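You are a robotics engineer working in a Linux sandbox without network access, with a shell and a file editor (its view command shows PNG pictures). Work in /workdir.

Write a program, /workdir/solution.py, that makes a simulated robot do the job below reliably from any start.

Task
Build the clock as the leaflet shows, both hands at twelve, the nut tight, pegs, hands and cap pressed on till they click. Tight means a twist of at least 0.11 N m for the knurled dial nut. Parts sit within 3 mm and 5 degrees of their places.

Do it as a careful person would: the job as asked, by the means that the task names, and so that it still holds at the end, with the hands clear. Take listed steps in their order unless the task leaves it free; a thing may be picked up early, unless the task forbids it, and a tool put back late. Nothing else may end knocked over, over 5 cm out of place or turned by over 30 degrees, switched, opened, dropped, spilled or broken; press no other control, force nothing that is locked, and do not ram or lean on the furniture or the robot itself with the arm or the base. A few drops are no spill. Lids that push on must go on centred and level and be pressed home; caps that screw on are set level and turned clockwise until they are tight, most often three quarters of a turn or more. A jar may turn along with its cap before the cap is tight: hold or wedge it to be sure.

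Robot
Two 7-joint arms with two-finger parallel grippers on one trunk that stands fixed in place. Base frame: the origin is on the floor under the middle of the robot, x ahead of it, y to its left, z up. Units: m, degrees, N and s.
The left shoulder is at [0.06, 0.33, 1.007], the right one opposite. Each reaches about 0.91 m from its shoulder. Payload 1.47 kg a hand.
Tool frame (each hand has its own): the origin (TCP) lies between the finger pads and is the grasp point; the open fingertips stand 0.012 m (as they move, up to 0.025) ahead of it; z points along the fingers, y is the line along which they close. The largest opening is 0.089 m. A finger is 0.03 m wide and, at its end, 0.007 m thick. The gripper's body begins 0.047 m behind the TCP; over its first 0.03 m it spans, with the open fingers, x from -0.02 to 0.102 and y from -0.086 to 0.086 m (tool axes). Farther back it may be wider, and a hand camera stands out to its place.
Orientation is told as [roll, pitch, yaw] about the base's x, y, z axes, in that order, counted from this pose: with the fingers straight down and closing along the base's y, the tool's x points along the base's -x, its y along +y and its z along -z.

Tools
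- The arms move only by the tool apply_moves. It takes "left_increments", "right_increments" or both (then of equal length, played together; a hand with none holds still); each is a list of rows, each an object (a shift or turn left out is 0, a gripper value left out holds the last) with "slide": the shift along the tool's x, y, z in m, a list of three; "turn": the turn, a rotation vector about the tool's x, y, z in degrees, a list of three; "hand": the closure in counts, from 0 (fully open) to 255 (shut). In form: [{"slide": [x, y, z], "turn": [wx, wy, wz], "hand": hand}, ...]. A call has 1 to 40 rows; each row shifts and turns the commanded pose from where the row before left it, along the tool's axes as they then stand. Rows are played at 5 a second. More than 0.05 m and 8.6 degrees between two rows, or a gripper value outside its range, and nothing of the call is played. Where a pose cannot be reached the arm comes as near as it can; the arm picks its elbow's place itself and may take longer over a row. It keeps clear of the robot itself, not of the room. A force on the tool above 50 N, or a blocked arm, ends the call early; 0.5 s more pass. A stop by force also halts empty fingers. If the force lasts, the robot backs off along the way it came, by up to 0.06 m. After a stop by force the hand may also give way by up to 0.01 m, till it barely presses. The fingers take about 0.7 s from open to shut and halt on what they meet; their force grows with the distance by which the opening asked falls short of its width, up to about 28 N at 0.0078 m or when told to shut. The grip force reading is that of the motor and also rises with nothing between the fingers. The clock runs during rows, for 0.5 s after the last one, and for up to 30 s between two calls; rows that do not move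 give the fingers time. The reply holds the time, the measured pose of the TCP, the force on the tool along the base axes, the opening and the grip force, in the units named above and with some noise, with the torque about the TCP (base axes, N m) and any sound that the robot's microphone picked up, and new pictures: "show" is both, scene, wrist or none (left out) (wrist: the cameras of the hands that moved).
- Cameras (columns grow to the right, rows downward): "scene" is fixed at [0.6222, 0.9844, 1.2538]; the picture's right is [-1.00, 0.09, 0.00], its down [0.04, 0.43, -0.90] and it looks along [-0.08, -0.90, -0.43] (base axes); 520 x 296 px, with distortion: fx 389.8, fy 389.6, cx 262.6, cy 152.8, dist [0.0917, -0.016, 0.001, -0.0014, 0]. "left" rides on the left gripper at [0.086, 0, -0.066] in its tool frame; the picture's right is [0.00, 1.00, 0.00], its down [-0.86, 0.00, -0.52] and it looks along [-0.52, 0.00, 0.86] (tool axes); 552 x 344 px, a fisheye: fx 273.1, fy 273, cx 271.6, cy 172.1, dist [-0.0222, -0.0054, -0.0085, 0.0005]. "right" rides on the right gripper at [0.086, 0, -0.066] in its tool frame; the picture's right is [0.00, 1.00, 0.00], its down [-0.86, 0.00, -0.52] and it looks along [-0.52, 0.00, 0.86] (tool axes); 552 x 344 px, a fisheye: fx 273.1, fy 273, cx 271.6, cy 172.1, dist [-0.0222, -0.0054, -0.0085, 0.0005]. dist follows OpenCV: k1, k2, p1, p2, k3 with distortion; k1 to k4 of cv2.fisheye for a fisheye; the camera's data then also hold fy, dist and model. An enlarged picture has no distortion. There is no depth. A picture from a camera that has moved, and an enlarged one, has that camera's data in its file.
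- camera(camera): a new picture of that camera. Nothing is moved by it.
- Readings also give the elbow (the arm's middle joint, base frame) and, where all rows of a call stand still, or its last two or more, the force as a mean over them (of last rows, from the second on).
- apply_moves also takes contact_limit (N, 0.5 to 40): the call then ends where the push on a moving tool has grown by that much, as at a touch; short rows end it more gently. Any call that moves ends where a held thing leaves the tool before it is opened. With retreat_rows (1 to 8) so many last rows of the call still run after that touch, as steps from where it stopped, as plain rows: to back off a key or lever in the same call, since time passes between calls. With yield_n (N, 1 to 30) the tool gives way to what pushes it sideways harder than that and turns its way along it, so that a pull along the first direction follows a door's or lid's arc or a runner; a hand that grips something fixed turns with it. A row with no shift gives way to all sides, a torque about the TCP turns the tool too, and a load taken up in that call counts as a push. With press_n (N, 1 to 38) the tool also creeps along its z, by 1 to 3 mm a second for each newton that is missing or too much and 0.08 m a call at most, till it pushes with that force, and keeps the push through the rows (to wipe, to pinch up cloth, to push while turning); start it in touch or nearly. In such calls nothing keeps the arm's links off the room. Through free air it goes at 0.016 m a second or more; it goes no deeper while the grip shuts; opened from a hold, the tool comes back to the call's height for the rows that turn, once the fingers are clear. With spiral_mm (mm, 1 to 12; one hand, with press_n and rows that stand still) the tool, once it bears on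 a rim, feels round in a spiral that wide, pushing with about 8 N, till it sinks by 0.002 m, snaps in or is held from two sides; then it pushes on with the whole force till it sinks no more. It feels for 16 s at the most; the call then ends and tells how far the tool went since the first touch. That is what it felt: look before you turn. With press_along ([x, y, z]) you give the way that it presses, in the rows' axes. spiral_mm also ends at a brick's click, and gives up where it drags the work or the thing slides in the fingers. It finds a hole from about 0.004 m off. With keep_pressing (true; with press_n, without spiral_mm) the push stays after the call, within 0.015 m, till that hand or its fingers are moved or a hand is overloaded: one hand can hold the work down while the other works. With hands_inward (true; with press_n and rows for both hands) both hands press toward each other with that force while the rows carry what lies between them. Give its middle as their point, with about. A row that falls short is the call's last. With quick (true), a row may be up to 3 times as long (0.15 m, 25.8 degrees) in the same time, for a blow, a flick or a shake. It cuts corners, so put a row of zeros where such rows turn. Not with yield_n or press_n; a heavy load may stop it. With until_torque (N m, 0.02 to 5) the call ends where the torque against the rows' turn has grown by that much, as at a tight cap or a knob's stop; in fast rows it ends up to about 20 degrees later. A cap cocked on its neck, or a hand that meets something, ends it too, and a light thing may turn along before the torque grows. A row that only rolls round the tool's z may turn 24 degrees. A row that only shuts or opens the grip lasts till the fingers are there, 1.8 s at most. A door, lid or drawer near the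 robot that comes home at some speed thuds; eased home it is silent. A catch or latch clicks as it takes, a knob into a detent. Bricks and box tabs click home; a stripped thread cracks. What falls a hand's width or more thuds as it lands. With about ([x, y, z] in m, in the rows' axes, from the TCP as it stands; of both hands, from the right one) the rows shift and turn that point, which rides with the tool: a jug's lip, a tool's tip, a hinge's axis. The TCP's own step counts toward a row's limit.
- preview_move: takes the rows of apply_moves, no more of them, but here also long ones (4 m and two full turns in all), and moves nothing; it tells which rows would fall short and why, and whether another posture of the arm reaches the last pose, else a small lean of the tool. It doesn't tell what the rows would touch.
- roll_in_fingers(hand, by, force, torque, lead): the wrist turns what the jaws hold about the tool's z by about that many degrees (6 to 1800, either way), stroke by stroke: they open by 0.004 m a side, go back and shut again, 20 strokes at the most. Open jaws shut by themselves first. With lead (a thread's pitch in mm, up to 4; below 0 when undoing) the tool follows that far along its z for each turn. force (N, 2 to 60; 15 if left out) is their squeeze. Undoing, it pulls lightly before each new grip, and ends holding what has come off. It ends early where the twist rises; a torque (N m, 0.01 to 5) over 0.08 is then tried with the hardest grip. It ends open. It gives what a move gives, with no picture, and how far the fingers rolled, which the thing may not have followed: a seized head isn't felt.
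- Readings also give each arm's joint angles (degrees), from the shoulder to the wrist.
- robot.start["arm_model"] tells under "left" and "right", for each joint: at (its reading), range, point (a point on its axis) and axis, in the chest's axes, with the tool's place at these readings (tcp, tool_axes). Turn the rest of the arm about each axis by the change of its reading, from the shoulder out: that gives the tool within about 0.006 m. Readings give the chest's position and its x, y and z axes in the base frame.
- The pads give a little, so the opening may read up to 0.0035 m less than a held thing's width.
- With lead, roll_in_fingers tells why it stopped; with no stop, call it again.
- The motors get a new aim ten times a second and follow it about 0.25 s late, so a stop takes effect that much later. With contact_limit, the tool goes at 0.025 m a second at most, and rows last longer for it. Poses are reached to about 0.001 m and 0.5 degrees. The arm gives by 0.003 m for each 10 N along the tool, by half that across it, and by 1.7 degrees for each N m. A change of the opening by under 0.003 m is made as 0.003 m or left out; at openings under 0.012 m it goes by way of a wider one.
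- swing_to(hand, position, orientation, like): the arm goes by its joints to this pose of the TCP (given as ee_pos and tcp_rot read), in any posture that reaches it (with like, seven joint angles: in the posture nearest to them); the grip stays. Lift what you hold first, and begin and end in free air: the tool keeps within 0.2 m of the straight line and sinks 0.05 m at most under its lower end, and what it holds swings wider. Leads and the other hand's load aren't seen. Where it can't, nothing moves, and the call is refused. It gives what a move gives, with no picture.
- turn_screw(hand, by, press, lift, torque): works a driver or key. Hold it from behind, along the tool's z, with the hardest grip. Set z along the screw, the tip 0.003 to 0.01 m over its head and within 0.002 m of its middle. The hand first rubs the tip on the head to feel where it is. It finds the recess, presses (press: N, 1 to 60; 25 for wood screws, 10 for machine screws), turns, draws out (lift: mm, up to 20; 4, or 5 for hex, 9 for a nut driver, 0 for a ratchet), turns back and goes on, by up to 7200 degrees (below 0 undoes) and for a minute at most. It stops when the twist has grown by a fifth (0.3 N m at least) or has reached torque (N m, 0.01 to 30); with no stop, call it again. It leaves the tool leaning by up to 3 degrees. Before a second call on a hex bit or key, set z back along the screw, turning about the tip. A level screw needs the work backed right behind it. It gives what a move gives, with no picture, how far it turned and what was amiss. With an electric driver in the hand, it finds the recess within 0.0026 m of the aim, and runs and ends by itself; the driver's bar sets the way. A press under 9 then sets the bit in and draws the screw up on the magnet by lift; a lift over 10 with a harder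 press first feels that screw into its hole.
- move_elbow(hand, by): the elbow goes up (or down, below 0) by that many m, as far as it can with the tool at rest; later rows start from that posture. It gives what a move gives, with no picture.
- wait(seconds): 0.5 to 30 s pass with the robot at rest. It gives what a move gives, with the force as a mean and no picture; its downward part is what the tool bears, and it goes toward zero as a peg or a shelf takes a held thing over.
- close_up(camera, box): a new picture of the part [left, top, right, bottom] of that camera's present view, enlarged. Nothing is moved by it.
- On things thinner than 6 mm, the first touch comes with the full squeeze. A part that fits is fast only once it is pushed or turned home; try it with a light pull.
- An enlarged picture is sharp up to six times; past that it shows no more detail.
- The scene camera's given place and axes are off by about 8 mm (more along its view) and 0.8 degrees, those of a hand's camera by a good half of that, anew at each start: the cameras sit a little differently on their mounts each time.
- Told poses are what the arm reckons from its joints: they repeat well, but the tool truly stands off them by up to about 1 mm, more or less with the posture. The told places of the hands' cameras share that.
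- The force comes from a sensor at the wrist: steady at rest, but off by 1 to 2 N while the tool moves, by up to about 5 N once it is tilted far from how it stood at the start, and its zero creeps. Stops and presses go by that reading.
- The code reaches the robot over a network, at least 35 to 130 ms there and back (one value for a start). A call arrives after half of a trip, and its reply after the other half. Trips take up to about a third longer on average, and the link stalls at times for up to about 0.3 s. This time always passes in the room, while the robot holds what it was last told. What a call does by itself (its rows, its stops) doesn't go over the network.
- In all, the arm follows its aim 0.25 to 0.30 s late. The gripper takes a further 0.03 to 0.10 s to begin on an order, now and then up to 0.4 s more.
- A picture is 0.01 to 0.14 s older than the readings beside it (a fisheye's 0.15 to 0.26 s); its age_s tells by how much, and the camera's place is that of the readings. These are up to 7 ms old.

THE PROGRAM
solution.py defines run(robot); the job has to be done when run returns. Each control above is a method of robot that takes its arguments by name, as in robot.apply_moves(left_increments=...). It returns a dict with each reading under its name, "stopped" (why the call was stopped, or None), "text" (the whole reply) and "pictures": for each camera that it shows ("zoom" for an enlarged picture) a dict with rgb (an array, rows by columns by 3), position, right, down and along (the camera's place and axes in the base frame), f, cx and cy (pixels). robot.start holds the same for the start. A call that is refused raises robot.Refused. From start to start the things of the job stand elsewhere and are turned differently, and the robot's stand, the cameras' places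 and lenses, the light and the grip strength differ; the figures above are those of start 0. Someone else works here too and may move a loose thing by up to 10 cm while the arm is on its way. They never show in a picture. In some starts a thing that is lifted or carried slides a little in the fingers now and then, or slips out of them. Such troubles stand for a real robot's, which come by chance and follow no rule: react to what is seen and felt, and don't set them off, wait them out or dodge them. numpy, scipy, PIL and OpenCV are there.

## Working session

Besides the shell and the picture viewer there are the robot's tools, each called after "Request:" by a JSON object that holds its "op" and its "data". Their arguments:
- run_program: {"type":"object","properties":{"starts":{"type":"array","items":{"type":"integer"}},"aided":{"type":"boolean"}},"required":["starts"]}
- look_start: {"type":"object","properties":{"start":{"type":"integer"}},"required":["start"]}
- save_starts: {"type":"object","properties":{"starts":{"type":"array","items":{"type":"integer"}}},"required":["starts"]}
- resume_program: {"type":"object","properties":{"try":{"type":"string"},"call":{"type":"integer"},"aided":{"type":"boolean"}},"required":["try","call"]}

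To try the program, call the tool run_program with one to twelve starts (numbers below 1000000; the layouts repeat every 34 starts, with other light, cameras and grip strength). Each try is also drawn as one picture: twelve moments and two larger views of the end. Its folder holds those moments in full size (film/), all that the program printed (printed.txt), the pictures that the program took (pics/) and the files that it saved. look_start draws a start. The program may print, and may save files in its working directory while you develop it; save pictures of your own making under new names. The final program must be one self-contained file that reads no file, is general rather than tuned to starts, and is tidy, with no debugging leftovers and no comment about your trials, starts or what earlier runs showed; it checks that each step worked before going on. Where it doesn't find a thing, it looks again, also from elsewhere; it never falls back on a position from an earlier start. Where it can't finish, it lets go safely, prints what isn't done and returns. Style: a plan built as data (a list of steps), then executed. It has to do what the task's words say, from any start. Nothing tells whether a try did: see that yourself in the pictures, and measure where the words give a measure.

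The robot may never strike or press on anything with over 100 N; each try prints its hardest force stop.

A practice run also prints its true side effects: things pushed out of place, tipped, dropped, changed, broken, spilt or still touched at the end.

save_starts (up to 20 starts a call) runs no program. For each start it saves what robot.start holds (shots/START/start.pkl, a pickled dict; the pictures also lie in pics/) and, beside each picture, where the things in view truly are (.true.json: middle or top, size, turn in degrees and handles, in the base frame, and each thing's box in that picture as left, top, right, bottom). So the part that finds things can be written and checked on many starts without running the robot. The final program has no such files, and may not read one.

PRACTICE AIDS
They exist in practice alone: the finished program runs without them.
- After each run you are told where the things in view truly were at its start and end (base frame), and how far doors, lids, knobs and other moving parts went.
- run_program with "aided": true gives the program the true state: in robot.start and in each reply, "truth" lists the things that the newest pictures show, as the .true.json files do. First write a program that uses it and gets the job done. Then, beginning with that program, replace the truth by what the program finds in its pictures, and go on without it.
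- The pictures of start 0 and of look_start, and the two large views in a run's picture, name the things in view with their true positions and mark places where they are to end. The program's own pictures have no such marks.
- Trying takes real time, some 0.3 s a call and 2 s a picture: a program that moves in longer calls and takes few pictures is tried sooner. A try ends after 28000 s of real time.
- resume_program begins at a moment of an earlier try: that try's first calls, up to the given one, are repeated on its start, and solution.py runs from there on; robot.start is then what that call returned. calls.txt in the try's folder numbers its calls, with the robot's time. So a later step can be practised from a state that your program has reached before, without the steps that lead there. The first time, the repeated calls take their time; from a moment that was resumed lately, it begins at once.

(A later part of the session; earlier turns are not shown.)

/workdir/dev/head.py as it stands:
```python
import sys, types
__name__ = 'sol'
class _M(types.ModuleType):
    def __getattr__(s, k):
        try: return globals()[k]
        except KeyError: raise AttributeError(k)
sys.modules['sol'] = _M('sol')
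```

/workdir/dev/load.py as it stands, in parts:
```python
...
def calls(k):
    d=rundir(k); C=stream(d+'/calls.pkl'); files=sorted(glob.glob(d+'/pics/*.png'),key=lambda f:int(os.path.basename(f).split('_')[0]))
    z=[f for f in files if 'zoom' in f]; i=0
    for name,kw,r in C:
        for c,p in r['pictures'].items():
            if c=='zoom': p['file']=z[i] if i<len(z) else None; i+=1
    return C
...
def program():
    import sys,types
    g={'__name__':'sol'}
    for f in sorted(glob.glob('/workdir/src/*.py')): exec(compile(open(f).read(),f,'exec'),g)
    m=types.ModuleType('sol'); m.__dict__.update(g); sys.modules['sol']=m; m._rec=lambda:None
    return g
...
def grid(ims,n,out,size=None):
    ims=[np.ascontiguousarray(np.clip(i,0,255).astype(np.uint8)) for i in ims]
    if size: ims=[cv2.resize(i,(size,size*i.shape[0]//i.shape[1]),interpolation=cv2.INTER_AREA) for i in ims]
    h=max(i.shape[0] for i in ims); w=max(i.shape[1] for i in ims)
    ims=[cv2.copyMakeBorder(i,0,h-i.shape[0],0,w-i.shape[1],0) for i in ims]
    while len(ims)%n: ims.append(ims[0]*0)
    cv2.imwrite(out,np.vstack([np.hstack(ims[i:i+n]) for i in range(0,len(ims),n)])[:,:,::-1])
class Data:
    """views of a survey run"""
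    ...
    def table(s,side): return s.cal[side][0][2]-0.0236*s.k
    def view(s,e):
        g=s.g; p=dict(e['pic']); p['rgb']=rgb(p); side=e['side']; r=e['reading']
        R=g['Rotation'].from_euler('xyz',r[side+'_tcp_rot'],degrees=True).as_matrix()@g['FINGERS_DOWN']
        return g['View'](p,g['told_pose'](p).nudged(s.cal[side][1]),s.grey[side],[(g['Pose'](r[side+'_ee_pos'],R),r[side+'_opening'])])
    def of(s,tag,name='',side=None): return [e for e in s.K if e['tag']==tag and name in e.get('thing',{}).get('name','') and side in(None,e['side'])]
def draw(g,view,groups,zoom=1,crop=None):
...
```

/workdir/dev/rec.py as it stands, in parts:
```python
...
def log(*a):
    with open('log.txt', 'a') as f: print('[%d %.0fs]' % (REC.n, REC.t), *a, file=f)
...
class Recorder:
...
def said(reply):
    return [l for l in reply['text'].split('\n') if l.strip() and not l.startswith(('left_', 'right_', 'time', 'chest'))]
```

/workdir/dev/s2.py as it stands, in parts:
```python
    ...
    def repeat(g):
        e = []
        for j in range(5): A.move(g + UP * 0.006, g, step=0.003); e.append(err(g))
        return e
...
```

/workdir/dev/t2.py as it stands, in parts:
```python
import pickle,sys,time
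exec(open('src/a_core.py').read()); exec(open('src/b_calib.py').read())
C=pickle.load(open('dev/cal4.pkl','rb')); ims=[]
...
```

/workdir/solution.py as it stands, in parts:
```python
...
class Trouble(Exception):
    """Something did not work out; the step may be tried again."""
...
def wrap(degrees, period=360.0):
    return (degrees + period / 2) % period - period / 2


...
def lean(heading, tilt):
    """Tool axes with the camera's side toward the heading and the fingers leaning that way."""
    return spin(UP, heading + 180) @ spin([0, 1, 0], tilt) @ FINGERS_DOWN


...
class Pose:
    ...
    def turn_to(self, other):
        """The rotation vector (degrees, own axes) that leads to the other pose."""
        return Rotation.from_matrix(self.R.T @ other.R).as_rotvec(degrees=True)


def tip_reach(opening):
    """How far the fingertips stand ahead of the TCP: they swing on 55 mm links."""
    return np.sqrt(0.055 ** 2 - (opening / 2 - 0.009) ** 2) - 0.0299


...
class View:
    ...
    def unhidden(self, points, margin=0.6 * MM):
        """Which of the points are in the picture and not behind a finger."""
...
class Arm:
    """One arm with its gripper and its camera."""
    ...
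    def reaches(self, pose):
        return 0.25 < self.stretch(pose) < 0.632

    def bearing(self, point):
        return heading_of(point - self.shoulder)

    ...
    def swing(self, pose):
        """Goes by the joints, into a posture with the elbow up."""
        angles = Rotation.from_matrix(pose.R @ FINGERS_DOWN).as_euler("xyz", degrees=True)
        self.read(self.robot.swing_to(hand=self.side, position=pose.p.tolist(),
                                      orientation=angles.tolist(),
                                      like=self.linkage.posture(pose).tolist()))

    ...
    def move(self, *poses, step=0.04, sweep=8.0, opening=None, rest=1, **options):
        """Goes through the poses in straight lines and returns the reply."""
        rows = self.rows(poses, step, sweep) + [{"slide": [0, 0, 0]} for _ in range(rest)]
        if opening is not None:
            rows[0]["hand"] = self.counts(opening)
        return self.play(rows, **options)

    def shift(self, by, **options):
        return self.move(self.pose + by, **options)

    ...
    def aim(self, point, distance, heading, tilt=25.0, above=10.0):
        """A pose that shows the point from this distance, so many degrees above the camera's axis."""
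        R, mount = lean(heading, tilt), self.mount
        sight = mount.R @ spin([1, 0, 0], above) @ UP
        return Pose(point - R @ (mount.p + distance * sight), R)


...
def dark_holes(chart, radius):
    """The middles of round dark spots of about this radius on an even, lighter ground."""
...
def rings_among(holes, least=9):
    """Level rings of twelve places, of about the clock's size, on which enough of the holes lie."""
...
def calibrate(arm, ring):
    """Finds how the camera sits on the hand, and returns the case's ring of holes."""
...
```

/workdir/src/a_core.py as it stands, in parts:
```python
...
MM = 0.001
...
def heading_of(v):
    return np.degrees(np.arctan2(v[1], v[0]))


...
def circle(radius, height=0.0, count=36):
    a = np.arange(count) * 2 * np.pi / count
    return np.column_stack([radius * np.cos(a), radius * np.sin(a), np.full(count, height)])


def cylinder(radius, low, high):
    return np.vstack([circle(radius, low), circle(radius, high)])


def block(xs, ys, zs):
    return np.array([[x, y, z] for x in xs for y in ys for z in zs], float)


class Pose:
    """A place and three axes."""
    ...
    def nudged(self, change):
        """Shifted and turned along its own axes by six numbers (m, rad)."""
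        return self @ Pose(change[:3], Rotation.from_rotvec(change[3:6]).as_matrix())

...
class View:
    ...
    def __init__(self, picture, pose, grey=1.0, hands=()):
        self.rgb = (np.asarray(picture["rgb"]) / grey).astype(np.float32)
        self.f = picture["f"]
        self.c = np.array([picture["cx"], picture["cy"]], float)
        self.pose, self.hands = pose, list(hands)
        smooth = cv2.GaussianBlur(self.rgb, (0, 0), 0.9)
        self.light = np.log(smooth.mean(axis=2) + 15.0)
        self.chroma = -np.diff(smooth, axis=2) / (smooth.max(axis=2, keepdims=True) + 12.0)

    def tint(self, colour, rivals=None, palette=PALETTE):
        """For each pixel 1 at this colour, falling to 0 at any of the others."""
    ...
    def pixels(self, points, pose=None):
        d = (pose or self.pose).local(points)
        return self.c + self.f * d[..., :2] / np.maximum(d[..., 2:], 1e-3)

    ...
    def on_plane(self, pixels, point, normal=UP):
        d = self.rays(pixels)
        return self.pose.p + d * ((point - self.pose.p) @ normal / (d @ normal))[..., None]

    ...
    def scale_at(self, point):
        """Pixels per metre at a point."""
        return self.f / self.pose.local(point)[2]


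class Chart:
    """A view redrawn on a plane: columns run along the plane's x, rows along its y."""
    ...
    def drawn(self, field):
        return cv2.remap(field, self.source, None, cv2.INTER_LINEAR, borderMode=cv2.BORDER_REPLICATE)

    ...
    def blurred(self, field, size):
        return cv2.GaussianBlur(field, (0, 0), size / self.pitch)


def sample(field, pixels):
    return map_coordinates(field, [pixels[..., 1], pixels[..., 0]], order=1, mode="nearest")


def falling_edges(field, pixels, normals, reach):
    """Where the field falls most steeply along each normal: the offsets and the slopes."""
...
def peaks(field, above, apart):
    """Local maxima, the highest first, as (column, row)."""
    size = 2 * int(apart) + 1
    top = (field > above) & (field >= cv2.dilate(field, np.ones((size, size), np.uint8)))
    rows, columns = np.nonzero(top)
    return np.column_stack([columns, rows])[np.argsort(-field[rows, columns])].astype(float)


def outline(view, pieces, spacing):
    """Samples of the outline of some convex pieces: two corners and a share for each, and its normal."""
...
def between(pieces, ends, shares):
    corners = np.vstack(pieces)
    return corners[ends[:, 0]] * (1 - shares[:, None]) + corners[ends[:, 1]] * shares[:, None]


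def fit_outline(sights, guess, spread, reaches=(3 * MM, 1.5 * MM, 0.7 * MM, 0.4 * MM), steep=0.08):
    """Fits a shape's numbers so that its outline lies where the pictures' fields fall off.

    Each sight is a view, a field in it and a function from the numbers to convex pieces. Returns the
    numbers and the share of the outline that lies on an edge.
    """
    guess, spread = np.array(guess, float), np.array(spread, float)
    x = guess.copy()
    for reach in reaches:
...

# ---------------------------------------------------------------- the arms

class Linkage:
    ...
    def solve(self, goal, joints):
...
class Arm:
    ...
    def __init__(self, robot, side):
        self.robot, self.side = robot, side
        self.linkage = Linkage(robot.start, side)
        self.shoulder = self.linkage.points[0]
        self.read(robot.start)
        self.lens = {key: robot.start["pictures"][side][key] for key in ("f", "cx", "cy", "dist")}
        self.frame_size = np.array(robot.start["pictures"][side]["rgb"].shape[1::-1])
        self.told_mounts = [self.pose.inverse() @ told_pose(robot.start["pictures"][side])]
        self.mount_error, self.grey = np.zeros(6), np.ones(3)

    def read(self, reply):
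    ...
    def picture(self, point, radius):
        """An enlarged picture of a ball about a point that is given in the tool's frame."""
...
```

View /workdir/v/a.png

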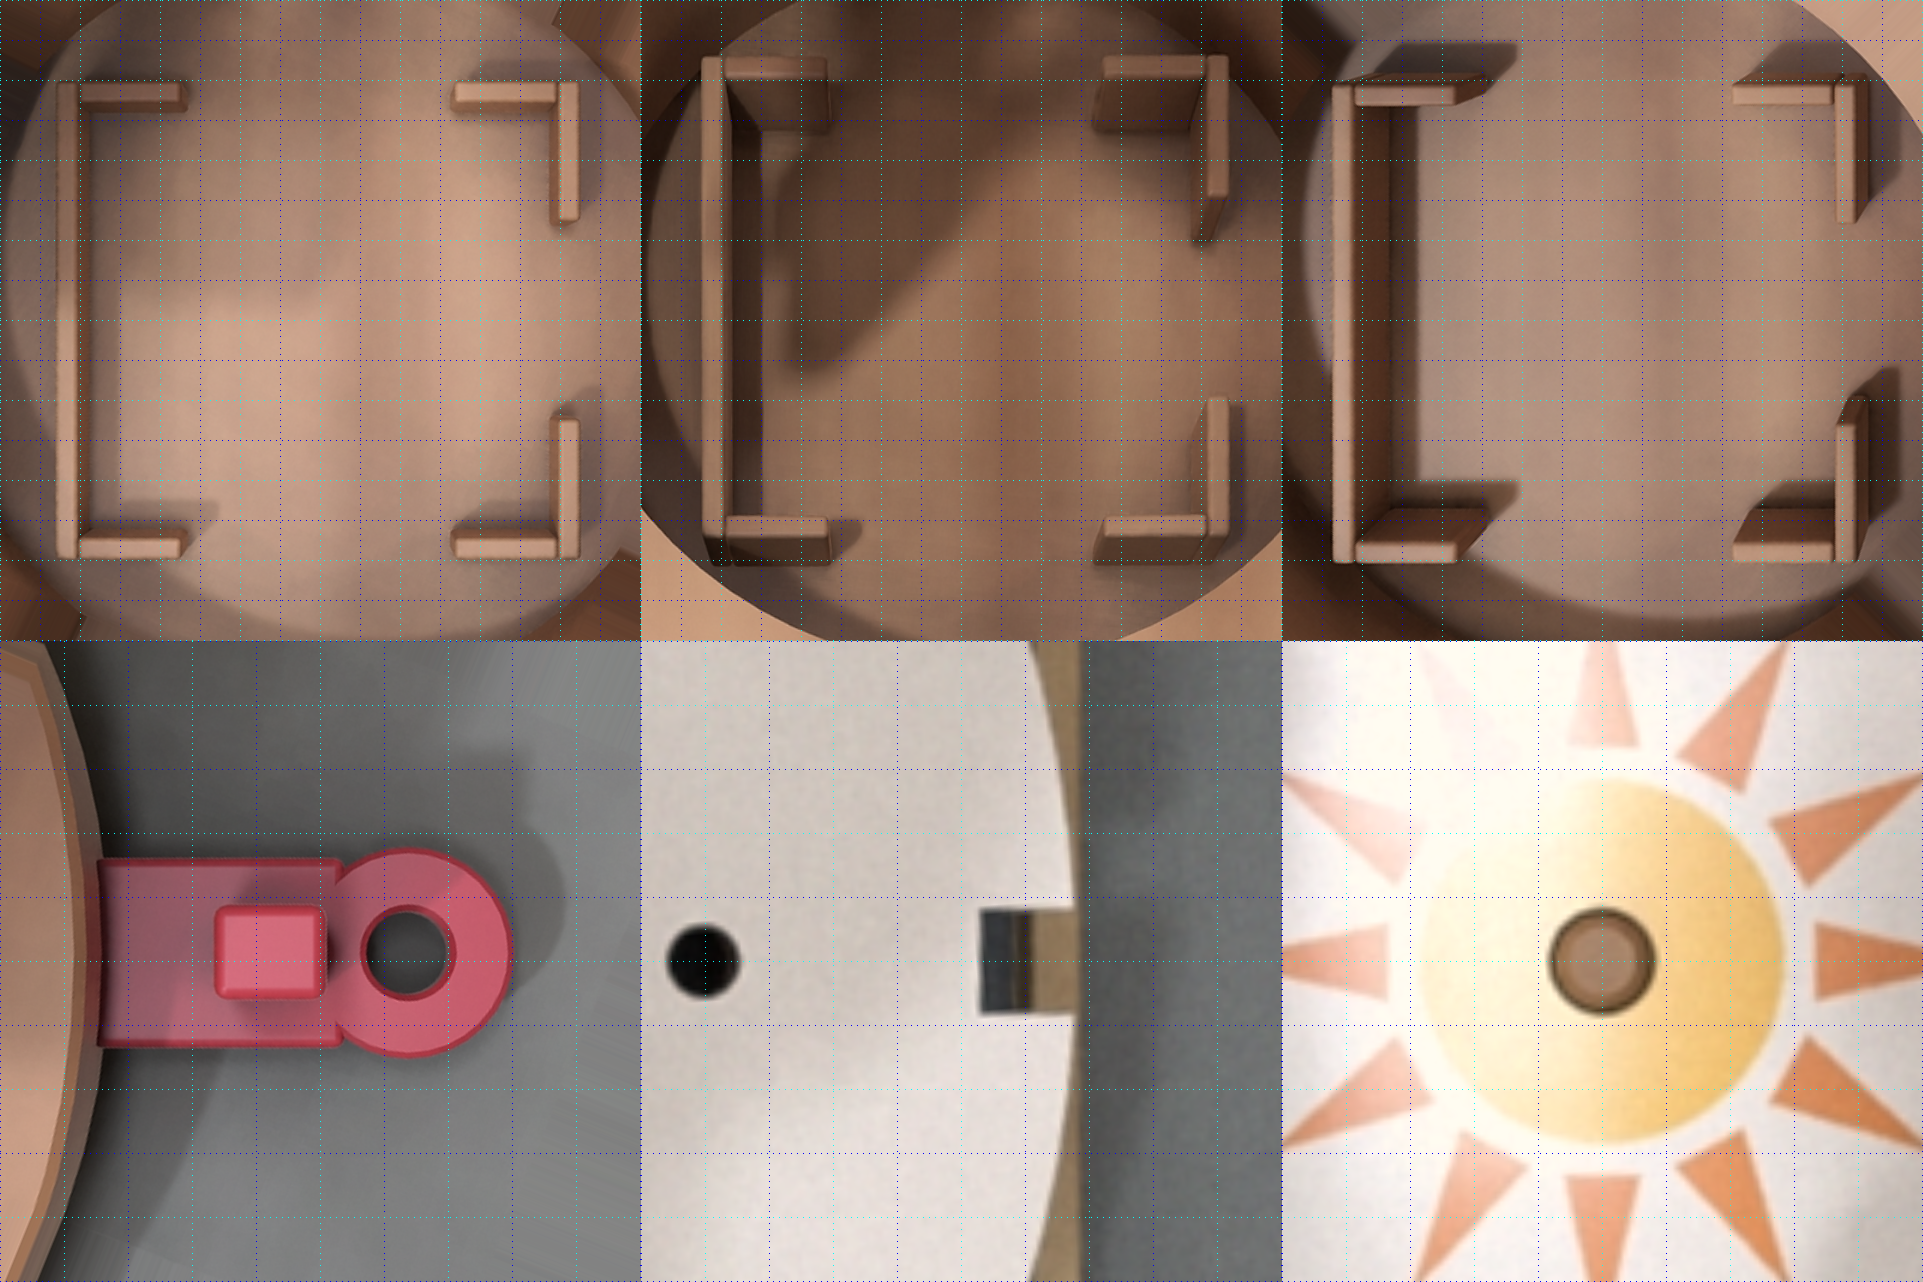

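```bash
cd /workdir && cat > src/c_parts.py <<'E'


# ---------------------------------------------------------------- the parts

# The kit's measures are in its own millimetres; their true size is taken from the case.
CASE_TOP, DIAL_TOP, TRAY_FLOOR, POCKET_FLOOR, SHAFT_TIP = 23.6, 27.4, 5.8, 5.6, 58.0
DIAL_RADIUS, RING_RADIUS = 88.75, 60.0


def turned_part(*rings):
    """A convex piece with these (radius, height) rings."""
    return np.vstack([circle(*ring) for ring in rings])


def blade(half, root, shoulder, tip, thick):
    return np.array([[x, side * y, z] for x, y in ((root, half), (shoulder, half), (tip, 0.2))
                     for side in (-1, 1) for z in (0, thick)])


def round_spots(chart, field, inside, outside, least):
    """Places where the field is higher on a circle than on a wider one, nearly all the way round."""
    smooth = chart.blurred(chart.drawn(field), 0.3 * (outside - inside))
    moved = lambda by: cv2.warpAffine(smooth, np.c_[np.eye(2), -by / chart.pitch], smooth.shape[::-1],
                                      borderMode=cv2.BORDER_REPLICATE)
    steps = np.sort([moved(inside * way) - moved(outside * way) for way in circle(1, count=12)[:, :2]], axis=0)
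    return chart.points(peaks(steps[3:8].mean(axis=0) * chart.valid, least, inside / chart.pitch)[:24])


def best_heading(view, origins, probes, mm):
    """The level pose, of all headings about these origins, at which the probes read highest.

    A probe is a field, points of the part, and their weight. The origin is the middle of the first probe.
    """
    poses = [Pose(origin - R @ probes[0][1].mean(axis=0) * mm, R)
             for origin in origins for R in (spin(UP, heading) for heading in range(0, 360, 4))]
    score = sum(weight * sample(field, view.pixels(np.array([pose(mm * points) for pose in poses]))).mean(axis=1)
                for field, points, weight in probes)
    return poses[int(np.argmax(score))], score.max()


class Part:
    """A kind of part: its shape, which stands on z = 0, and how to tell it in a picture."""

    name, colour, pieces, rests = "", "", [], (TRAY_FLOOR, 0.0)

    def __init__(self, mm):
        self.mm = mm

    def field(self, view):
        return view.tint(self.colour)

    def layers(self, view):
        """Pairs of a field and the pieces whose outline shows in it."""
        return [(self.field(view), self.pieces)]

    def fit(self, views, pose, spread, **options):
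        """The pose that fits the pictures, and how well; spread is along the pose's own axes (mm, degrees)."""
        def shape(pieces):
            return lambda x: [pose.nudged(x)(piece * self.mm * (1 + x[6])) for piece in pieces]

        spread = np.maximum(np.r_[spread, 0.5][:7], 1e-3) * np.r_[[MM] * 3, [np.pi / 180] * 3, 0.01]
        sights = [(view, field, shape(pieces)) for view in views for field, pieces in self.layers(view)]
        x, quality = fit_outline(sights, np.zeros(7), spread, **options)
        return pose.nudged(x), quality

    def chart(self, view, middle, height, half):
        pitch = max(0.35 * MM, 1 / view.scale_at(middle))
        return Chart(view, Pose(middle + height * self.mm * UP), half, pitch)


class Movement(Part):
    name, colour, width = "movement", "red", 51.0
    body = block((-28.5, 28.5), (-25.5, 25.5), (0, 16))
    label = block((18.4, 29.2), (-10.4, 10.4), (15.9, 16))
    tab = block((28, 39.7), (-9.4, 9.4), (0, 5.7))
    shaft = [cylinder(3.6, 16, 30), cylinder(2.7, 30, 39), turned_part((1.6, 39), (1.6, 52), (1.1, 52.5))]
    pieces = [body, label, tab, *shaft]

    def layers(self, view):
        return [(self.field(view), [self.label, self.tab]), (view.light, self.shaft)]

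    def guesses(self, view, floor, half):
        red, brass = self.field(view), view.tint("wood", ["grey"])
        chart, found = self.chart(view, floor, 16, half), []
        probes = [(red, block((20, 24, 28), (-8, 0, 8), (16,)), 1), (red, block((32, 38), (-7, 7), (5,)), 0.5),
                  (red, block((20, 26), (-14, 14), (16,)), -0.5), (red, block((14,), (-8, 0, 8), (16,)), -0.5),
                  (brass, circle(2.8, 22, 6), 0.7), (brass, circle(15, 16, 8), -1)]
        for cell in peaks(chart.blurred(chart.drawn(red), 5 * MM) * chart.valid, 0.3, 0.02 / chart.pitch)[:4]:
            origins = chart.points(cell) + MM * block(range(-9, 10, 3), range(-9, 10, 3), (0,))
            pose, score = best_heading(view, origins, probes, self.mm)
            found += [pose] * int(score > 1.0)
        return found


class RoundPart(Part):
    radius, height, bore, contrast = 0.0, 0.0, 0.0, 0.25

    @property
    def pieces(self):
        return [cylinder(self.radius, 0, self.height)]

    @property
    def width(self):
        return 2 * self.radius

    def guesses(self, view, floor, half):
        chart = self.chart(view, floor, self.height / 2, half)
        spots = round_spots(chart, self.field(view), (self.radius - 2) * self.mm,
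                            (self.radius + 2.5) * self.mm, self.contrast)
        return [Pose(spot - self.height / 2 * self.mm * UP) for spot in spots]


class RubberWasher(RoundPart):
    name, radius, height, rests, contrast = "rubber washer", 11.85, 1.8, (14.5, TRAY_FLOOR, 0.0), 0.12

    def field(self, view):
        return -view.light


class BrassWasher(RoundPart):
    name, radius, height, rests = "brass washer", 9.9, 1.6, (14.5, TRAY_FLOOR, 0.0)

    def field(self, view):
        glare = np.clip(2 * (view.light - np.median(view.light)) - 1.2, 0, 1)
        return np.maximum(view.tint("yellow", ["grey"]), glare)
E
cat > dev/f1.py <<'E'
import sys,time; sys.path.insert(0,'dev')
from load import *
g=program(); globals().update({k:v for k,v in g.items() if k!='__name__'})
np.set_printoptions(precision=2,suppress=True,linewidth=170)
ims=[]
for s in (3,5,6,8,10,11,14):
    D=Data(f'012_start{s}',g); mm=D.k*MM
    for cls,name in((Movement,'movement'),(RubberWasher,'rubber'),(BrassWasher,'brass')):
        part=cls(mm); out=[]
        for e in D.of('survey',side='left')[:1]+D.of('close',name):
            v=D.view(e); t=D.of('close',name)[0]['thing']
            floor=v.on_plane(np.array([276,276]),UP*(D.table('left')+part.rests[0]*mm))
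            t0=time.time(); G=part.guesses(v,floor,300/v.scale_at(floor)); res=[]
            for p in G:
                p,q=part.fit([v],p,(3,3,0.1,0,0,5))
                res.append((round(q,2),np.round((p.p-t['centre'])[:2]*1000,1).tolist(),round(heading_of(p.R[:,0]),1)))
                if q>0.5 and e['tag']=='close' and cls is Movement: ims.append(draw(g,v,[[p(mm*x) for x in part.pieces]],1,380))
            out.append('%d:%s'%(len(res),sorted(res)[::-1][:2]))
        print(s,name,*out)
grid(ims,5,'v/a.png')
E
python dev/f1.py | sed 's/np.float64//g'
```

```text
3 movement 1:[((0.44), [-5.7, 0.6], (-2.7))] 1:[((0.75), [-5.5, -0.8], (-2.1))] 1:[((0.63), [-5.6, -0.8], (-1.9))]
3 rubber 17:[((1.0), [0.6, 0.2], (0.2)), ((0.4), [22.6, -68.2], (-0.2))] 1:[((0.99), [0.7, -0.6], (0.4))] 1:[((1.0), [0.4, -0.5], (0.2))]
3 brass 1:[((0.71), [0.2, 0.5], (-0.2))] 1:[((0.9), [0.5, -0.2], (0.8))] 1:[((0.0), [0.4, -0.0], (6.0))]
5 movement 1:[((0.7), [-4.9, 1.6], (-0.3))] 1:[((0.73), [-5.1, 0.4], (0.6))] 1:[((0.59), [-5.3, 0.1], (1.0))]
5 rubber 12:[((0.92), [0.7, 0.3], (-0.2)), ((0.32), [19.6, -107.2], (-0.2))] 1:[((0.96), [0.2, -0.4], (-0.6))] 3:[((1.0), [0.2, -0.5], (-0.6)), ((0.26), [-41.6, -16.7], (0.6))]
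5 brass 2:[((0.4), [2.1, 0.3], (0.1)), ((0.21), [147.7, -97.9], (-0.2))] 1:[((0.76), [0.8, 0.2], (1.1))] 1:[((0.17), [0.9, -0.0], (5.4))]
6 movement 1:[((0.65), [-5.5, 0.2], (3.0))] 1:[((0.75), [-5.3, 0.6], (3.0))] 1:[((0.62), [-5.1, 0.5], (3.2))]
6 rubber 10:[((0.92), [0.6, 0.1], (0.2)), ((0.56), [84.0, -34.3], (0.1))] 1:[((0.99), [0.4, 0.5], (0.1))] 1:[((1.0), [0.6, -0.2], (-0.1))]
6 brass 1:[((0.77), [0.7, 0.5], (0.1))] 1:[((0.91), [0.4, 0.6], (-2.9))] 1:[((0.78), [0.8, 0.7], (0.3))]
8 movement 1:[((0.68), [-6.5, -0.0], (-2.6))] 1:[((0.63), [-6.4, -0.5], (-1.9))] 1:[((0.58), [-6.0, -0.5], (-1.8))]
8 rubber 12:[((1.0), [-0.1, 0.0], (-0.0)), ((0.42), [71.5, -33.1], (-0.3))] 1:[((0.85), [-0.3, -0.3], (0.3))] 1:[((1.0), [0.3, 0.0], (0.2))]
8 brass 2:[((0.6), [-0.0, -0.8], (0.1)), ((0.43), [28.5, -161.2], (0.0))] 1:[((0.46), [-0.3, -0.6], (3.1))] 1:[((0.04), [-0.4, -0.2], (-5.7))]
10 movement 1:[((0.59), [-5.7, -0.0], (8.0))] 1:[((0.78), [-5.4, -1.2], (8.2))] 0:[]
10 rubber 16:[((1.0), [0.3, 1.3], (-0.1)), ((0.33), [67.0, 17.9], (0.1))] 1:[((0.91), [0.3, 0.3], (-0.1))] 1:[((1.0), [0.2, 0.6], (0.4))]
10 brass 2:[((0.4), [57.2, -154.4], (-0.1)), ((0.35), [1.0, 0.7], (-0.2))] 1:[((0.99), [-0.2, -0.1], (-0.2))] 1:[((1.0), [-0.1, 0.2], (-0.5))]
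11 movement 1:[((0.78), [-6.0, -0.0], (4.3))] 1:[((0.73), [-6.5, -0.3], (4.6))] 1:[((0.55), [-6.2, -0.1], (4.6))]
11 rubber 12:[((1.0), [0.5, -0.6], (-0.1)), ((0.38), [73.0, 1.7], (-0.0))] 1:[((1.0), [0.2, -0.8], (-0.5))] 1:[((1.0), [0.3, -0.2], (-0.4))]
11 brass 1:[((1.0), [0.4, 0.2], (0.2))] 1:[((0.89), [-0.2, -0.1], (0.9))] 1:[((0.74), [-0.1, 0.2], (-3.2))]
14 movement 1:[((0.62), [-3.8, 4.8], (-64.0))] 1:[((0.65), [-2.8, 5.0], (-66.2))] 1:[((0.63), [-2.7, 4.6], (-65.4))]
14 rubber 16:[((1.0), [0.2, 0.7], (0.3)), ((0.39), [-27.7, -87.3], (-0.1))] 1:[((0.94), [0.5, 0.1], (-0.7))] 1:[((1.0), [0.3, -0.1], (-0.2))]
14 brass 1:[((0.42), [1.3, 0.4], (0.1))] 1:[((0.73), [0.4, -0.1], (-1.6))] 1:[((0.82), [-0.2, -0.0], (-0.6))]
```

View /workdir/v/a.png

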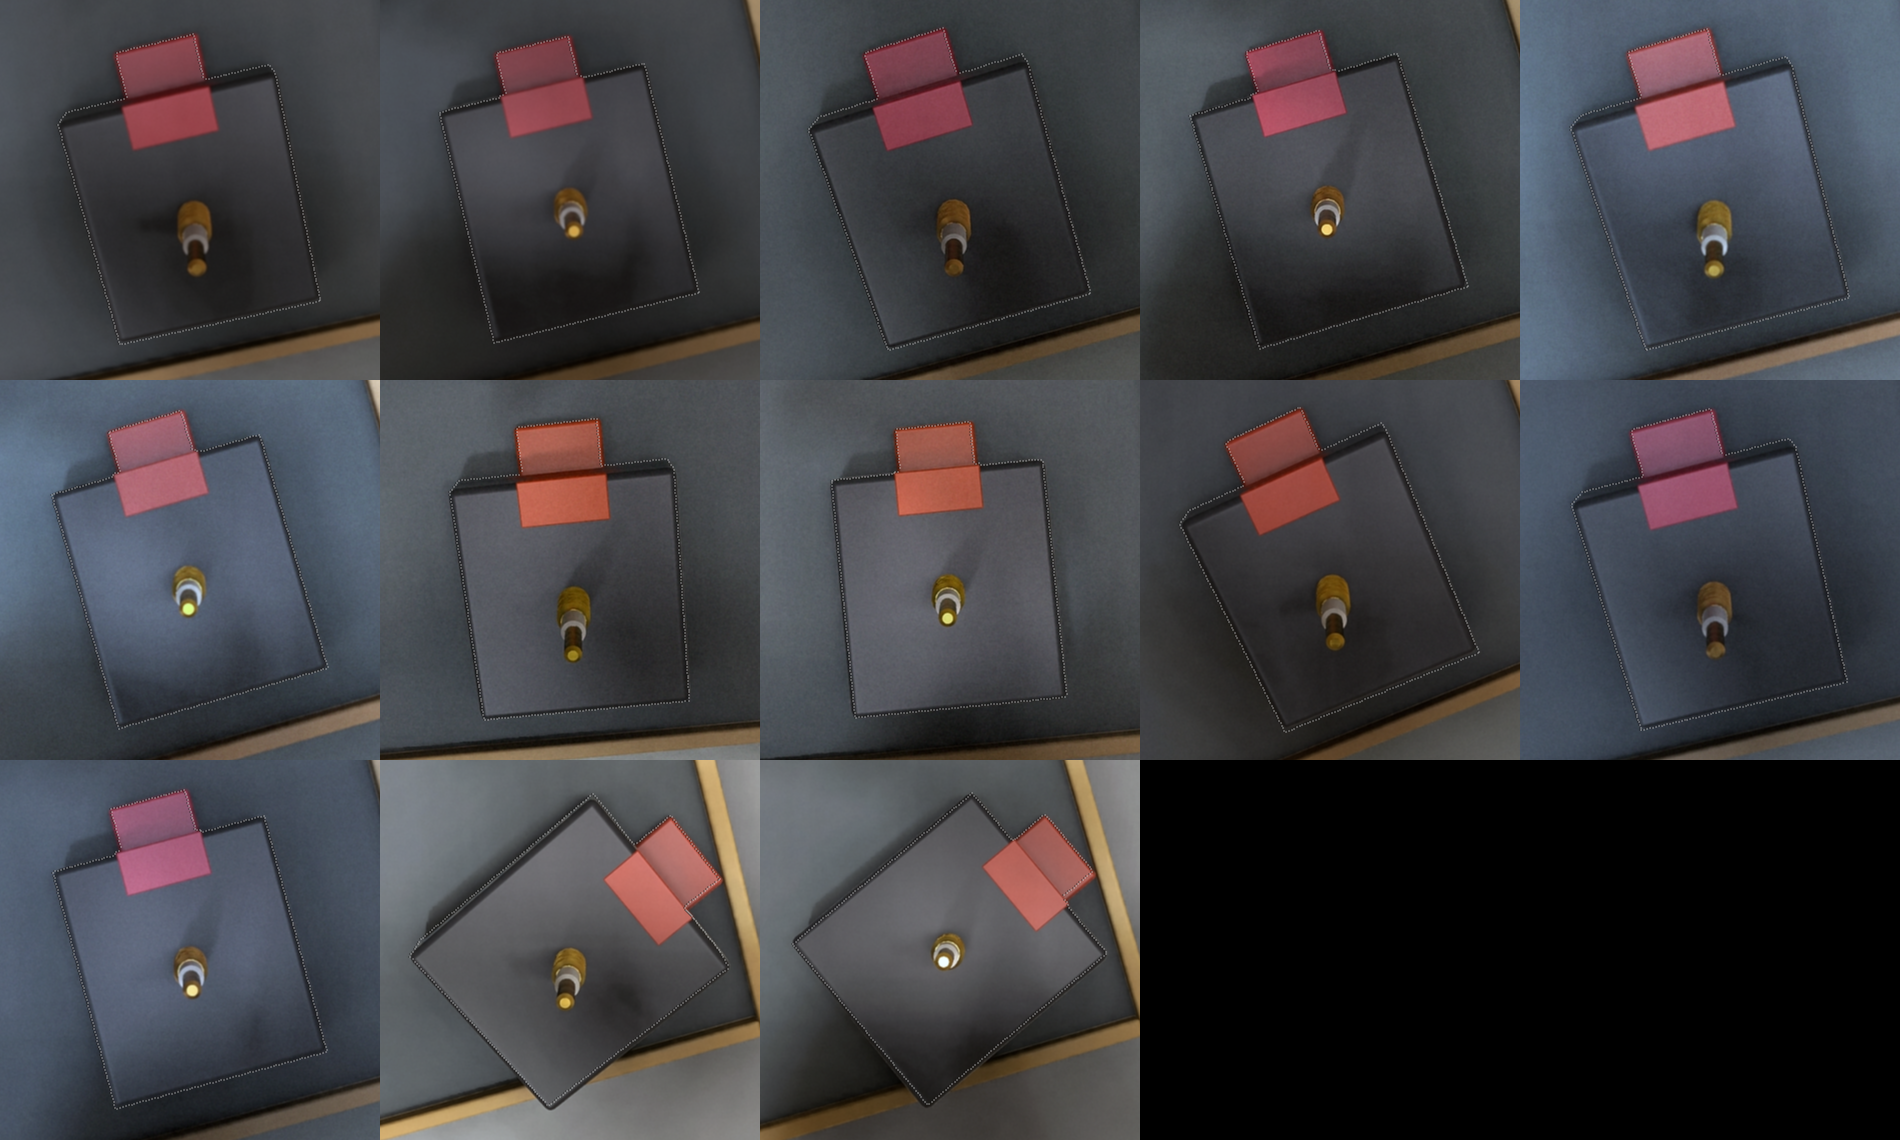

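```bash
cd /workdir && python - <<'E'
s=open('src/a_core.py').read()
a=s.index('def fit_outline'); b=s.index('# ---------------------------------------------------------------- the arms')
s=s[:a]+'''def fit_outline(sights, guess, spread, reaches=(3.0, 1.5, 0.8, 0.5), steep=0.08):
    """Fits a shape's numbers so that its outline lies where the pictures' fields fall off.

    Each sight is a view, a field in it and a function from the numbers to convex pieces; edges are
    sought within the reaches (mm). Returns the numbers and the share of the outline that lies on an edge.
    """
    count = len(guess)
    guess, spread = np.r_[guess, np.zeros(len(sights))], np.r_[spread, np.full(len(sights), 0.1 * MM)]
    x = guess.copy()

    def misses(numbers):
        """How far the edges lie from the outline, which blur may swell a little in each sight."""
        return np.concatenate([np.zeros(0)] + [
            (np.sum((view.pixels(between(shape(numbers), ends, shares)) - pixels) * normals, axis=1)
             + numbers[count + index] * scale) / max(0.12 * MM * scale, 0.5)
            for index, view, shape, scale, ends, shares, normals, pixels in marks])

    for reach in reaches:
        marks, total = [], 0
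        for index, (view, field, shape) in enumerate(sights):
            pieces = shape(x)
            scale = view.scale_at(pieces[0].mean(axis=0))
            size = np.ptp(view.pixels(np.vstack(pieces)), axis=0).max()
            ends, shares, normals = outline(view, pieces, max(size / 40, 2.0))
            total += len(ends)
            if len(ends):
                pixels = view.pixels(between(pieces, ends, shares)) + x[count + index] * scale * normals
                offsets, slopes = falling_edges(field, pixels, normals, max(np.ceil(reach * MM * scale), 2))
                found = slopes > np.clip(0.3 * np.percentile(slopes, 80), 0.3 * steep, steep)
                marks.append((index, view, shape, scale, ends[found], shares[found], normals[found],
                              (pixels + offsets[:, None] * normals)[found]))
        for _ in range(3):
            miss = misses(x)
            slopes = np.column_stack([(misses(x + 1e-3 * step) - miss) / 1e-3 for step in np.diag(spread)])
            weights = 0.1 / (1 + (miss / max(1.5, 2.0 * reach)) ** 2)
            x = x - spread * np.linalg.solve(slopes.T @ (weights[:, None] * slopes) + np.eye(len(x)),
                                             slopes.T @ (weights * miss) + (x - guess) / spread)
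    return x[:count], np.sum(np.abs(misses(x)) < 2.5) / max(total, 12)


'''+s[b:]
s=s.replace('''        self.chroma = -np.diff''','''        self.warmth = np.log(smooth[..., :2].sum(axis=2) + 30.0) - 0.6 * np.log(smooth[..., 2] + 15.0)
        self.chroma = -np.diff''')
open('src/a_core.py','w').write(s)
s=open('src/c_parts.py').read()
s=s.replace('''        glare = np.clip(2 * (view.light - np.median(view.light)) - 1.2, 0, 1)
        return np.maximum(view.tint("yellow", ["grey"]), glare)''','''        return view.warmth''')
s=s.replace("(piece * self.mm * (1 + x[6]))","(piece * self.mm)").replace("np.maximum(np.r_[spread, 0.5][:7], 1e-3) * np.r_[[MM] * 3, [np.pi / 180] * 3, 0.01]","np.maximum(spread, 1e-3) * np.repeat([MM, np.pi / 180], 3)").replace("np.zeros(7)","np.zeros(6)")
open('src/c_parts.py','w').write(s)
E
python dev/f1.py | sed 's/np.float64//g' | grep -v rubber
```

```text
3 movement 1:[((0.53), [-5.7, 0.6], (-2.6))] 1:[((0.77), [-5.4, -0.8], (-2.1))] 1:[((0.62), [-5.5, -0.8], (-1.8))]
3 brass 2:[((1.0), [0.1, 0.3], (0.0)), ((0.35), [29.2, -160.8], (-0.2))] 1:[((1.0), [0.4, -0.1], (0.4))] 1:[((1.0), [0.4, -0.0], (-0.3))]
5 movement 1:[((0.7), [-4.8, 1.5], (-0.2))] 1:[((0.71), [-5.0, 0.4], (0.7))] 1:[((0.59), [-5.2, 0.2], (0.8))]
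5 brass 1:[((1.0), [1.3, 0.2], (-0.1))] 1:[((1.0), [0.8, 0.3], (0.3))] 1:[((1.0), [0.9, -0.1], (0.3))]
6 movement 1:[((0.66), [-5.4, 0.1], (3.2))] 1:[((0.76), [-5.1, 0.6], (3.1))] 1:[((0.62), [-4.9, 0.6], (2.9))]
6 brass 2:[((1.0), [0.6, 0.5], (-0.3)), ((0.38), [46.1, -170.2], (-0.3))] 1:[((1.0), [0.4, 0.6], (-0.0))] 1:[((1.0), [0.8, 0.7], (-0.1))]
8 movement 1:[((0.74), [-6.5, -0.2], (-2.3))] 1:[((0.64), [-6.3, -0.5], (-1.8))] 1:[((0.59), [-5.9, -0.4], (-2.0))]
8 brass 2:[((1.0), [-0.3, -0.6], (-0.1)), ((0.41), [28.3, -161.8], (0.1))] 1:[((1.0), [-0.2, -0.5], (-0.5))] 1:[((1.0), [-0.3, -0.3], (-0.6))]
10 movement 1:[((0.64), [-5.7, -0.0], (8.0))] 1:[((0.79), [-5.4, -1.2], (8.1))] 0:[]
10 brass 2:[((1.0), [0.2, 0.8], (0.0)), ((0.42), [57.0, -155.3], (-0.0))] 1:[((1.0), [-0.2, -0.1], (-0.4))] 1:[((1.0), [-0.2, 0.1], (-0.1))]
11 movement 1:[((0.79), [-6.1, -0.0], (4.2))] 1:[((0.73), [-6.4, -0.3], (4.5))] 1:[((0.57), [-6.1, -0.2], (4.7))]
11 brass 1:[((1.0), [0.4, 0.3], (0.1))] 1:[((0.99), [-0.2, -0.1], (0.1))] 1:[((1.0), [-0.0, 0.1], (0.0))]
14 movement 1:[((0.58), [-3.8, 4.7], (-64.1))] 1:[((0.64), [-2.6, 4.8], (-66.6))] 1:[((0.61), [-2.5, 4.5], (-65.6))]
14 brass 3:[((1.0), [0.4, 0.2], (-0.1)), ((0.56), [161.2, -85.3], (-0.1))] 1:[((1.0), [0.5, -0.0], (0.3))] 1:[((1.0), [0.1, -0.2], (0.3))]
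```

```bash
cd /workdir && cat > src/e_bench.py <<'E'


# ---------------------------------------------------------------- the work place

def pinch(point, heading, tilt, width):
    """The tool's pose at which the lower corners of the pads stand either side of a point."""
    R = lean(heading, tilt)
    return Pose(point - R @ [-15 * MM, 0.0, tip_reach(width) - 1.5 * MM], R)


class Bench:
    """What is known of the table and the clock, and the ways of getting about over them."""

    def __init__(self, robot):
        self.robot = robot
        self.left, self.right = Arm(robot, "left"), Arm(robot, "right")
        self.mm, self.face, self.pegs = MM, CASE_TOP, {}

    def other(self, arm):
        return self.right if arm is self.left else self.left

    def on_table(self, arm, point, height=0.0):
        return np.r_[point[:2], arm.clock.p[2] + height * self.mm]

    def on_clock(self, arm, x=0.0, y=0.0, z=0.0):
        return arm.clock(self.mm * np.array([x, y, z]))

    # -- getting about

    def rest_pose(self, arm):
        return Pose([0.48, np.copysign(0.38, arm.shoulder[1]), arm.shoulder[2]], lean(0, 25))

    def travel(self, arm, goal, clear=0.105, **options):
        """Up, across and down, turning the wrist by the way that its range allows."""
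        raised = lambda pose: pose + max(0.0, arm.clock.p[2] + clear - pose.p[2]) * UP
        way = [raised(arm.pose), raised(goal), goal]
        turns = [wrap(heading_of(np.cross(pose.R[:, 1], UP)) - arm.bearing(pose.p)) for pose in way[:2]]
        if abs(turns[1] - turns[0]) > 150:
            middle = (way[0].p + way[1].p) / 2
            way.insert(1, Pose(middle, lean(arm.bearing(middle) + np.mean(turns), 15)))
        if np.linalg.norm((goal.p - arm.pose.p)[:2]) < 0.02 and np.linalg.norm(arm.pose.turn_to(goal)) < 10:
            way = [goal]
        return arm.move(*way, **{"rest": 3, **options})

    def park(self, arm):
        if np.linalg.norm(arm.pose.p - self.rest_pose(arm).p) > 0.02:
            self.travel(arm, self.rest_pose(arm), rest=1)

    def look_from(self, arm, point, distance, swing=0.0, tilt=25.0, above=5.0):
        """Brings the camera over a point, leaning further where the reach asks for it."""
        for more in range(0, 31, 3):
            pose = arm.aim(point, distance, arm.bearing(point) + swing, tilt + more, above)
            if arm.reaches(pose):
                break
        self.travel(arm, pose)

    # -- the clock

    def heading_by_hanger(self, view, ring, table):
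        """The heading of twelve o'clock, where the red hanger is; None if that is not seen."""
        red, scale = view.tint("red"), ring[3] / RING_RADIUS
        hanger = scale * np.vstack([circle(6, 5, 8) + [97, 0, 0], block((84, 88), (-2, 2), (31,))])
        places = np.array([Pose([*ring[:2], table], spin(UP, ring[4] + 30 * hour))(hanger) for hour in range(12)])
        scores = (sample(red, view.pixels(places)) * view.unhidden(places)).mean(axis=1)
        return ring[4] + 30 * np.argmax(scores) if scores.max() > 0.25 else None

    def calibrate_arm(self, arm):
        """Seeks the case, and learns from it the camera's mount, the table's height and the kit's size."""
        arm.clock = Pose([0.68, 0.0, 0.74])
        for spot in [(0.68, 0.02), (0.70, -0.1), (0.70, 0.14), (0.58, 0.02), (0.78, 0.02)] * 2:
            spot = np.r_[spot, 0.76]
            self.look_from(arm, spot, 0.33)
            view = arm.view(spot, 0.2)
            for ring in rings_among(dark_holes(Chart(view, Pose(spot), 0.22, 0.5 * MM), 2.7 * MM), 8):
                middle = view.rgb[tuple(view.pixels(ring[:3]).astype(int).clip(0, len(view.rgb) - 1)[::-1])]
                if self.heading_by_hanger(view, ring, ring[2] - CASE_TOP * MM) is None:
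                    continue
                try:
                    ring = calibrate(arm, ring)
                except Trouble:
                    break
                self.mm = ring[3] / RING_RADIUS
                table = ring[2] - CASE_TOP * self.mm
                self.look_from(arm, ring[:3], 0.28)
                view = arm.view(ring[:3], 0.14)
                around = view.pixels(np.r_[ring[:2], table] + circle(88 * self.mm))
                grey = np.median([sample(view.rgb[..., c], around) for c in range(3)], axis=1)
                arm.grey = arm.grey * grey / grey.mean()
                heading = self.heading_by_hanger(view, ring, table)
                if heading is not None:
                    arm.clock = Pose([*ring[:2], table], spin(UP, heading))
                    return
        raise Trouble("the case is not found")

    def see_clock(self, arm, view, least=7):
        """Finds the clock in a view by its holes; tells whether that worked."""
        middle = self.on_clock(arm, z=self.face)
        marks = dark_holes(Chart(view, Pose(middle), 0.2, 0.5 * MM), 2.75 * self.mm)
        before = heading_of(arm.clock.R[:, 0])
        for ring in sorted(rings_among(marks, least), key=lambda ring: np.linalg.norm(ring[:3] - middle)):
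            heading = self.heading_by_hanger(view, ring, arm.clock.p[2])
            if heading is None and np.linalg.norm(ring[:3] - middle) < 0.01:
                heading = before + wrap(ring[4] - before, 30)
            if heading is not None and abs(ring[3] / self.mm / RING_RADIUS - 1) < 0.03:
                arm.clock = Pose(self.on_table(arm, ring), spin(UP, heading))
                return True
        return False
E
cat > dev/hook.py <<'E'


def save(job, name):
    with open('state_%s.pkl' % name, 'wb') as f: pickle.dump((REC.n, job), f)
    log('SAVED', name, 'call', REC.n)
def restore(robot):
    global REC
    if not STATE:
        REC = Recorder(robot); return None
    REC = Recorder(robot)
    n, job = pickle.loads(zlib.decompress(base64.b64decode(STATE))); REC.n0 = n
    return job
def mm3(v): return np.round(np.asarray(v) * 1000, 2).tolist()
def note(arm, what, reply=None):
    log(what, 'p', mm3(arm.pose.p), 'F', arm.force.tolist(), 'w %.1f' % (arm.opening * 1000), *( [reply['stopped'], said(reply)] if reply else []))
E
cat > dev/build.py <<'E'
"""build.py script [run state]: dev build of solution.py"""
import sys,glob,base64,zlib,pickle,re
sys.path.insert(0,'/workdir/dev')
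parts=['dev/head.py']+sorted(glob.glob('src/*.py'))+['dev/rec.py','dev/hook.py']
text=''.join(open(f).read() for f in parts); state=''
if len(sys.argv)>2:
    d=glob.glob(f'runs/{sys.argv[2]}*')[0]; raw=open(f'{d}/state_{sys.argv[3]}.pkl','rb').read()
    state=base64.b64encode(zlib.compress(raw)).decode()
    n=int(re.findall(r'SAVED %s call (\d+)'%sys.argv[3],open(d+'/log.txt').read())[-1])
    print('resume',d,'own call',n,'of',len(open(d+'/calls.txt').read().splitlines()))
text+='\nSTATE = %r\n'%state+open(sys.argv[1]).read()
compile(text,'solution.py','exec'); open('solution.py','w').write(text)
E
cat > dev/x1.py <<'E'
def run(robot):
    restore(robot); robot = REC
    B = Bench(robot); L, R = B.left, B.right
    for A in (L, R): A.swing(B.rest_pose(A))
    for A in (R, L):
        B.calibrate_arm(A); log(A.side, mm3(A.clock.p), heading_of(A.clock.R[:, 0]), B.mm); B.park(A)
    save(B, 'cal')
    for A, s in ((L, 1), (R, -1)):
        for tilt, x, step, lim in ((0, 0.55, 1, 3), (15, 0.55, 1, 3), (30, 0.55, 0.5, 2), (45, 0.55, 2, 3), (30, 0.55, 4, 3)):
            P = B.on_table(A, [x, 0.02]); g = pinch(P, A.bearing(P), tilt, 0.02)
            B.travel(A, g + 0.005 * UP, opening=0.02); z0 = A.pose.p[2]; f0 = A.force[2]
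            r = A.move(g + -0.004 * UP, step=step * MM, contact_limit=lim)
            log(A.side, tilt, step, 'dz %.2f' % ((A.pose.p[2] - g.p[2]) * 1000), 'F', f0, A.force, r['stopped'], said(r))
            A.shift(0.01 * UP)
        B.park(A)
E
python dev/build.py dev/x1.py
```

```text
(no output)
```

Request:
{"op": "run_program", "data": {"starts": [11]}}

```text
start 11: the program ran to its end; ended at 123 s after 82 calls; force stops 0; side effects: none; picture: runs/014_start11/film.png
truly, at the start (base frame, m): clock case middle [0.701, 0.008, 0.754], turned -87.0 degrees; clock movement middle [0.563, 0.239, 0.771], turned -85.0 degrees; printed clock dial middle [0.704, 0.333, 0.781], turned -85.0 degrees; rubber washer middle [0.544, 0.331, 0.753], turned -85.0 degrees; brass washer middle [0.538, 0.407, 0.753], turned -85.0 degrees; teal hour peg middle [0.541, -0.273, 0.75], turned 146.0 degrees; teal hour peg middle [0.567, -0.334, 0.757], turned -87.0 degrees; orange hour peg middle [0.621, -0.28, 0.757], turned -87.0 degrees; teal hour peg middle [0.599, -0.121, 0.743], turned 114.0 degrees; teal hour peg middle [0.488, -0.191, 0.743], turned 68.0 degrees; orange hour peg middle [0.651, -0.156, 0.75], turned 35.0 degrees; teal hour peg middle [0.616, -0.215, 0.75], turned 15.0 degrees; teal hour peg middle [0.604, -0.336, 0.75], turned -100.0 degrees; orange hour peg middle [0.727, -0.344, 0.75], turned 14.0 degrees; teal hour peg middle [0.675, -0.226, 0.757], turned -87.0 degrees; teal hour peg middle [0.654, -0.296, 0.75], turned -2.0 degrees
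truly, at the end (base frame, m): clock case middle [0.701, 0.008, 0.754], turned -87.0 degrees; clock movement middle [0.563, 0.239, 0.771], turned -85.0 degrees; printed clock dial middle [0.704, 0.333, 0.781], turned -85.0 degrees; rubber washer middle [0.544, 0.331, 0.753], turned -85.0 degrees; brass washer middle [0.538, 0.407, 0.753], turned -85.0 degrees; teal hour peg middle [0.541, -0.273, 0.75], turned 146.0 degrees; teal hour peg middle [0.567, -0.334, 0.757], turned -87.0 degrees; orange hour peg middle [0.621, -0.28, 0.757], turned -87.0 degrees; teal hour peg middle [0.599, -0.121, 0.743], turned 114.0 degrees; teal hour peg middle [0.488, -0.191, 0.743], turned 68.0 degrees; orange hour peg middle [0.651, -0.156, 0.75], turned 35.0 degrees; teal hour peg middle [0.616, -0.215, 0.75], turned 15.0 degrees; teal hour peg middle [0.604, -0.336, 0.75], turned -100.0 degrees; orange hour peg middle [0.727, -0.344, 0.75], turned 14.0 degrees; teal hour peg middle [0.675, -0.226, 0.757], turned -87.0 degrees; teal hour peg middle [0.654, -0.296, 0.75], turned -2.0 degrees
```

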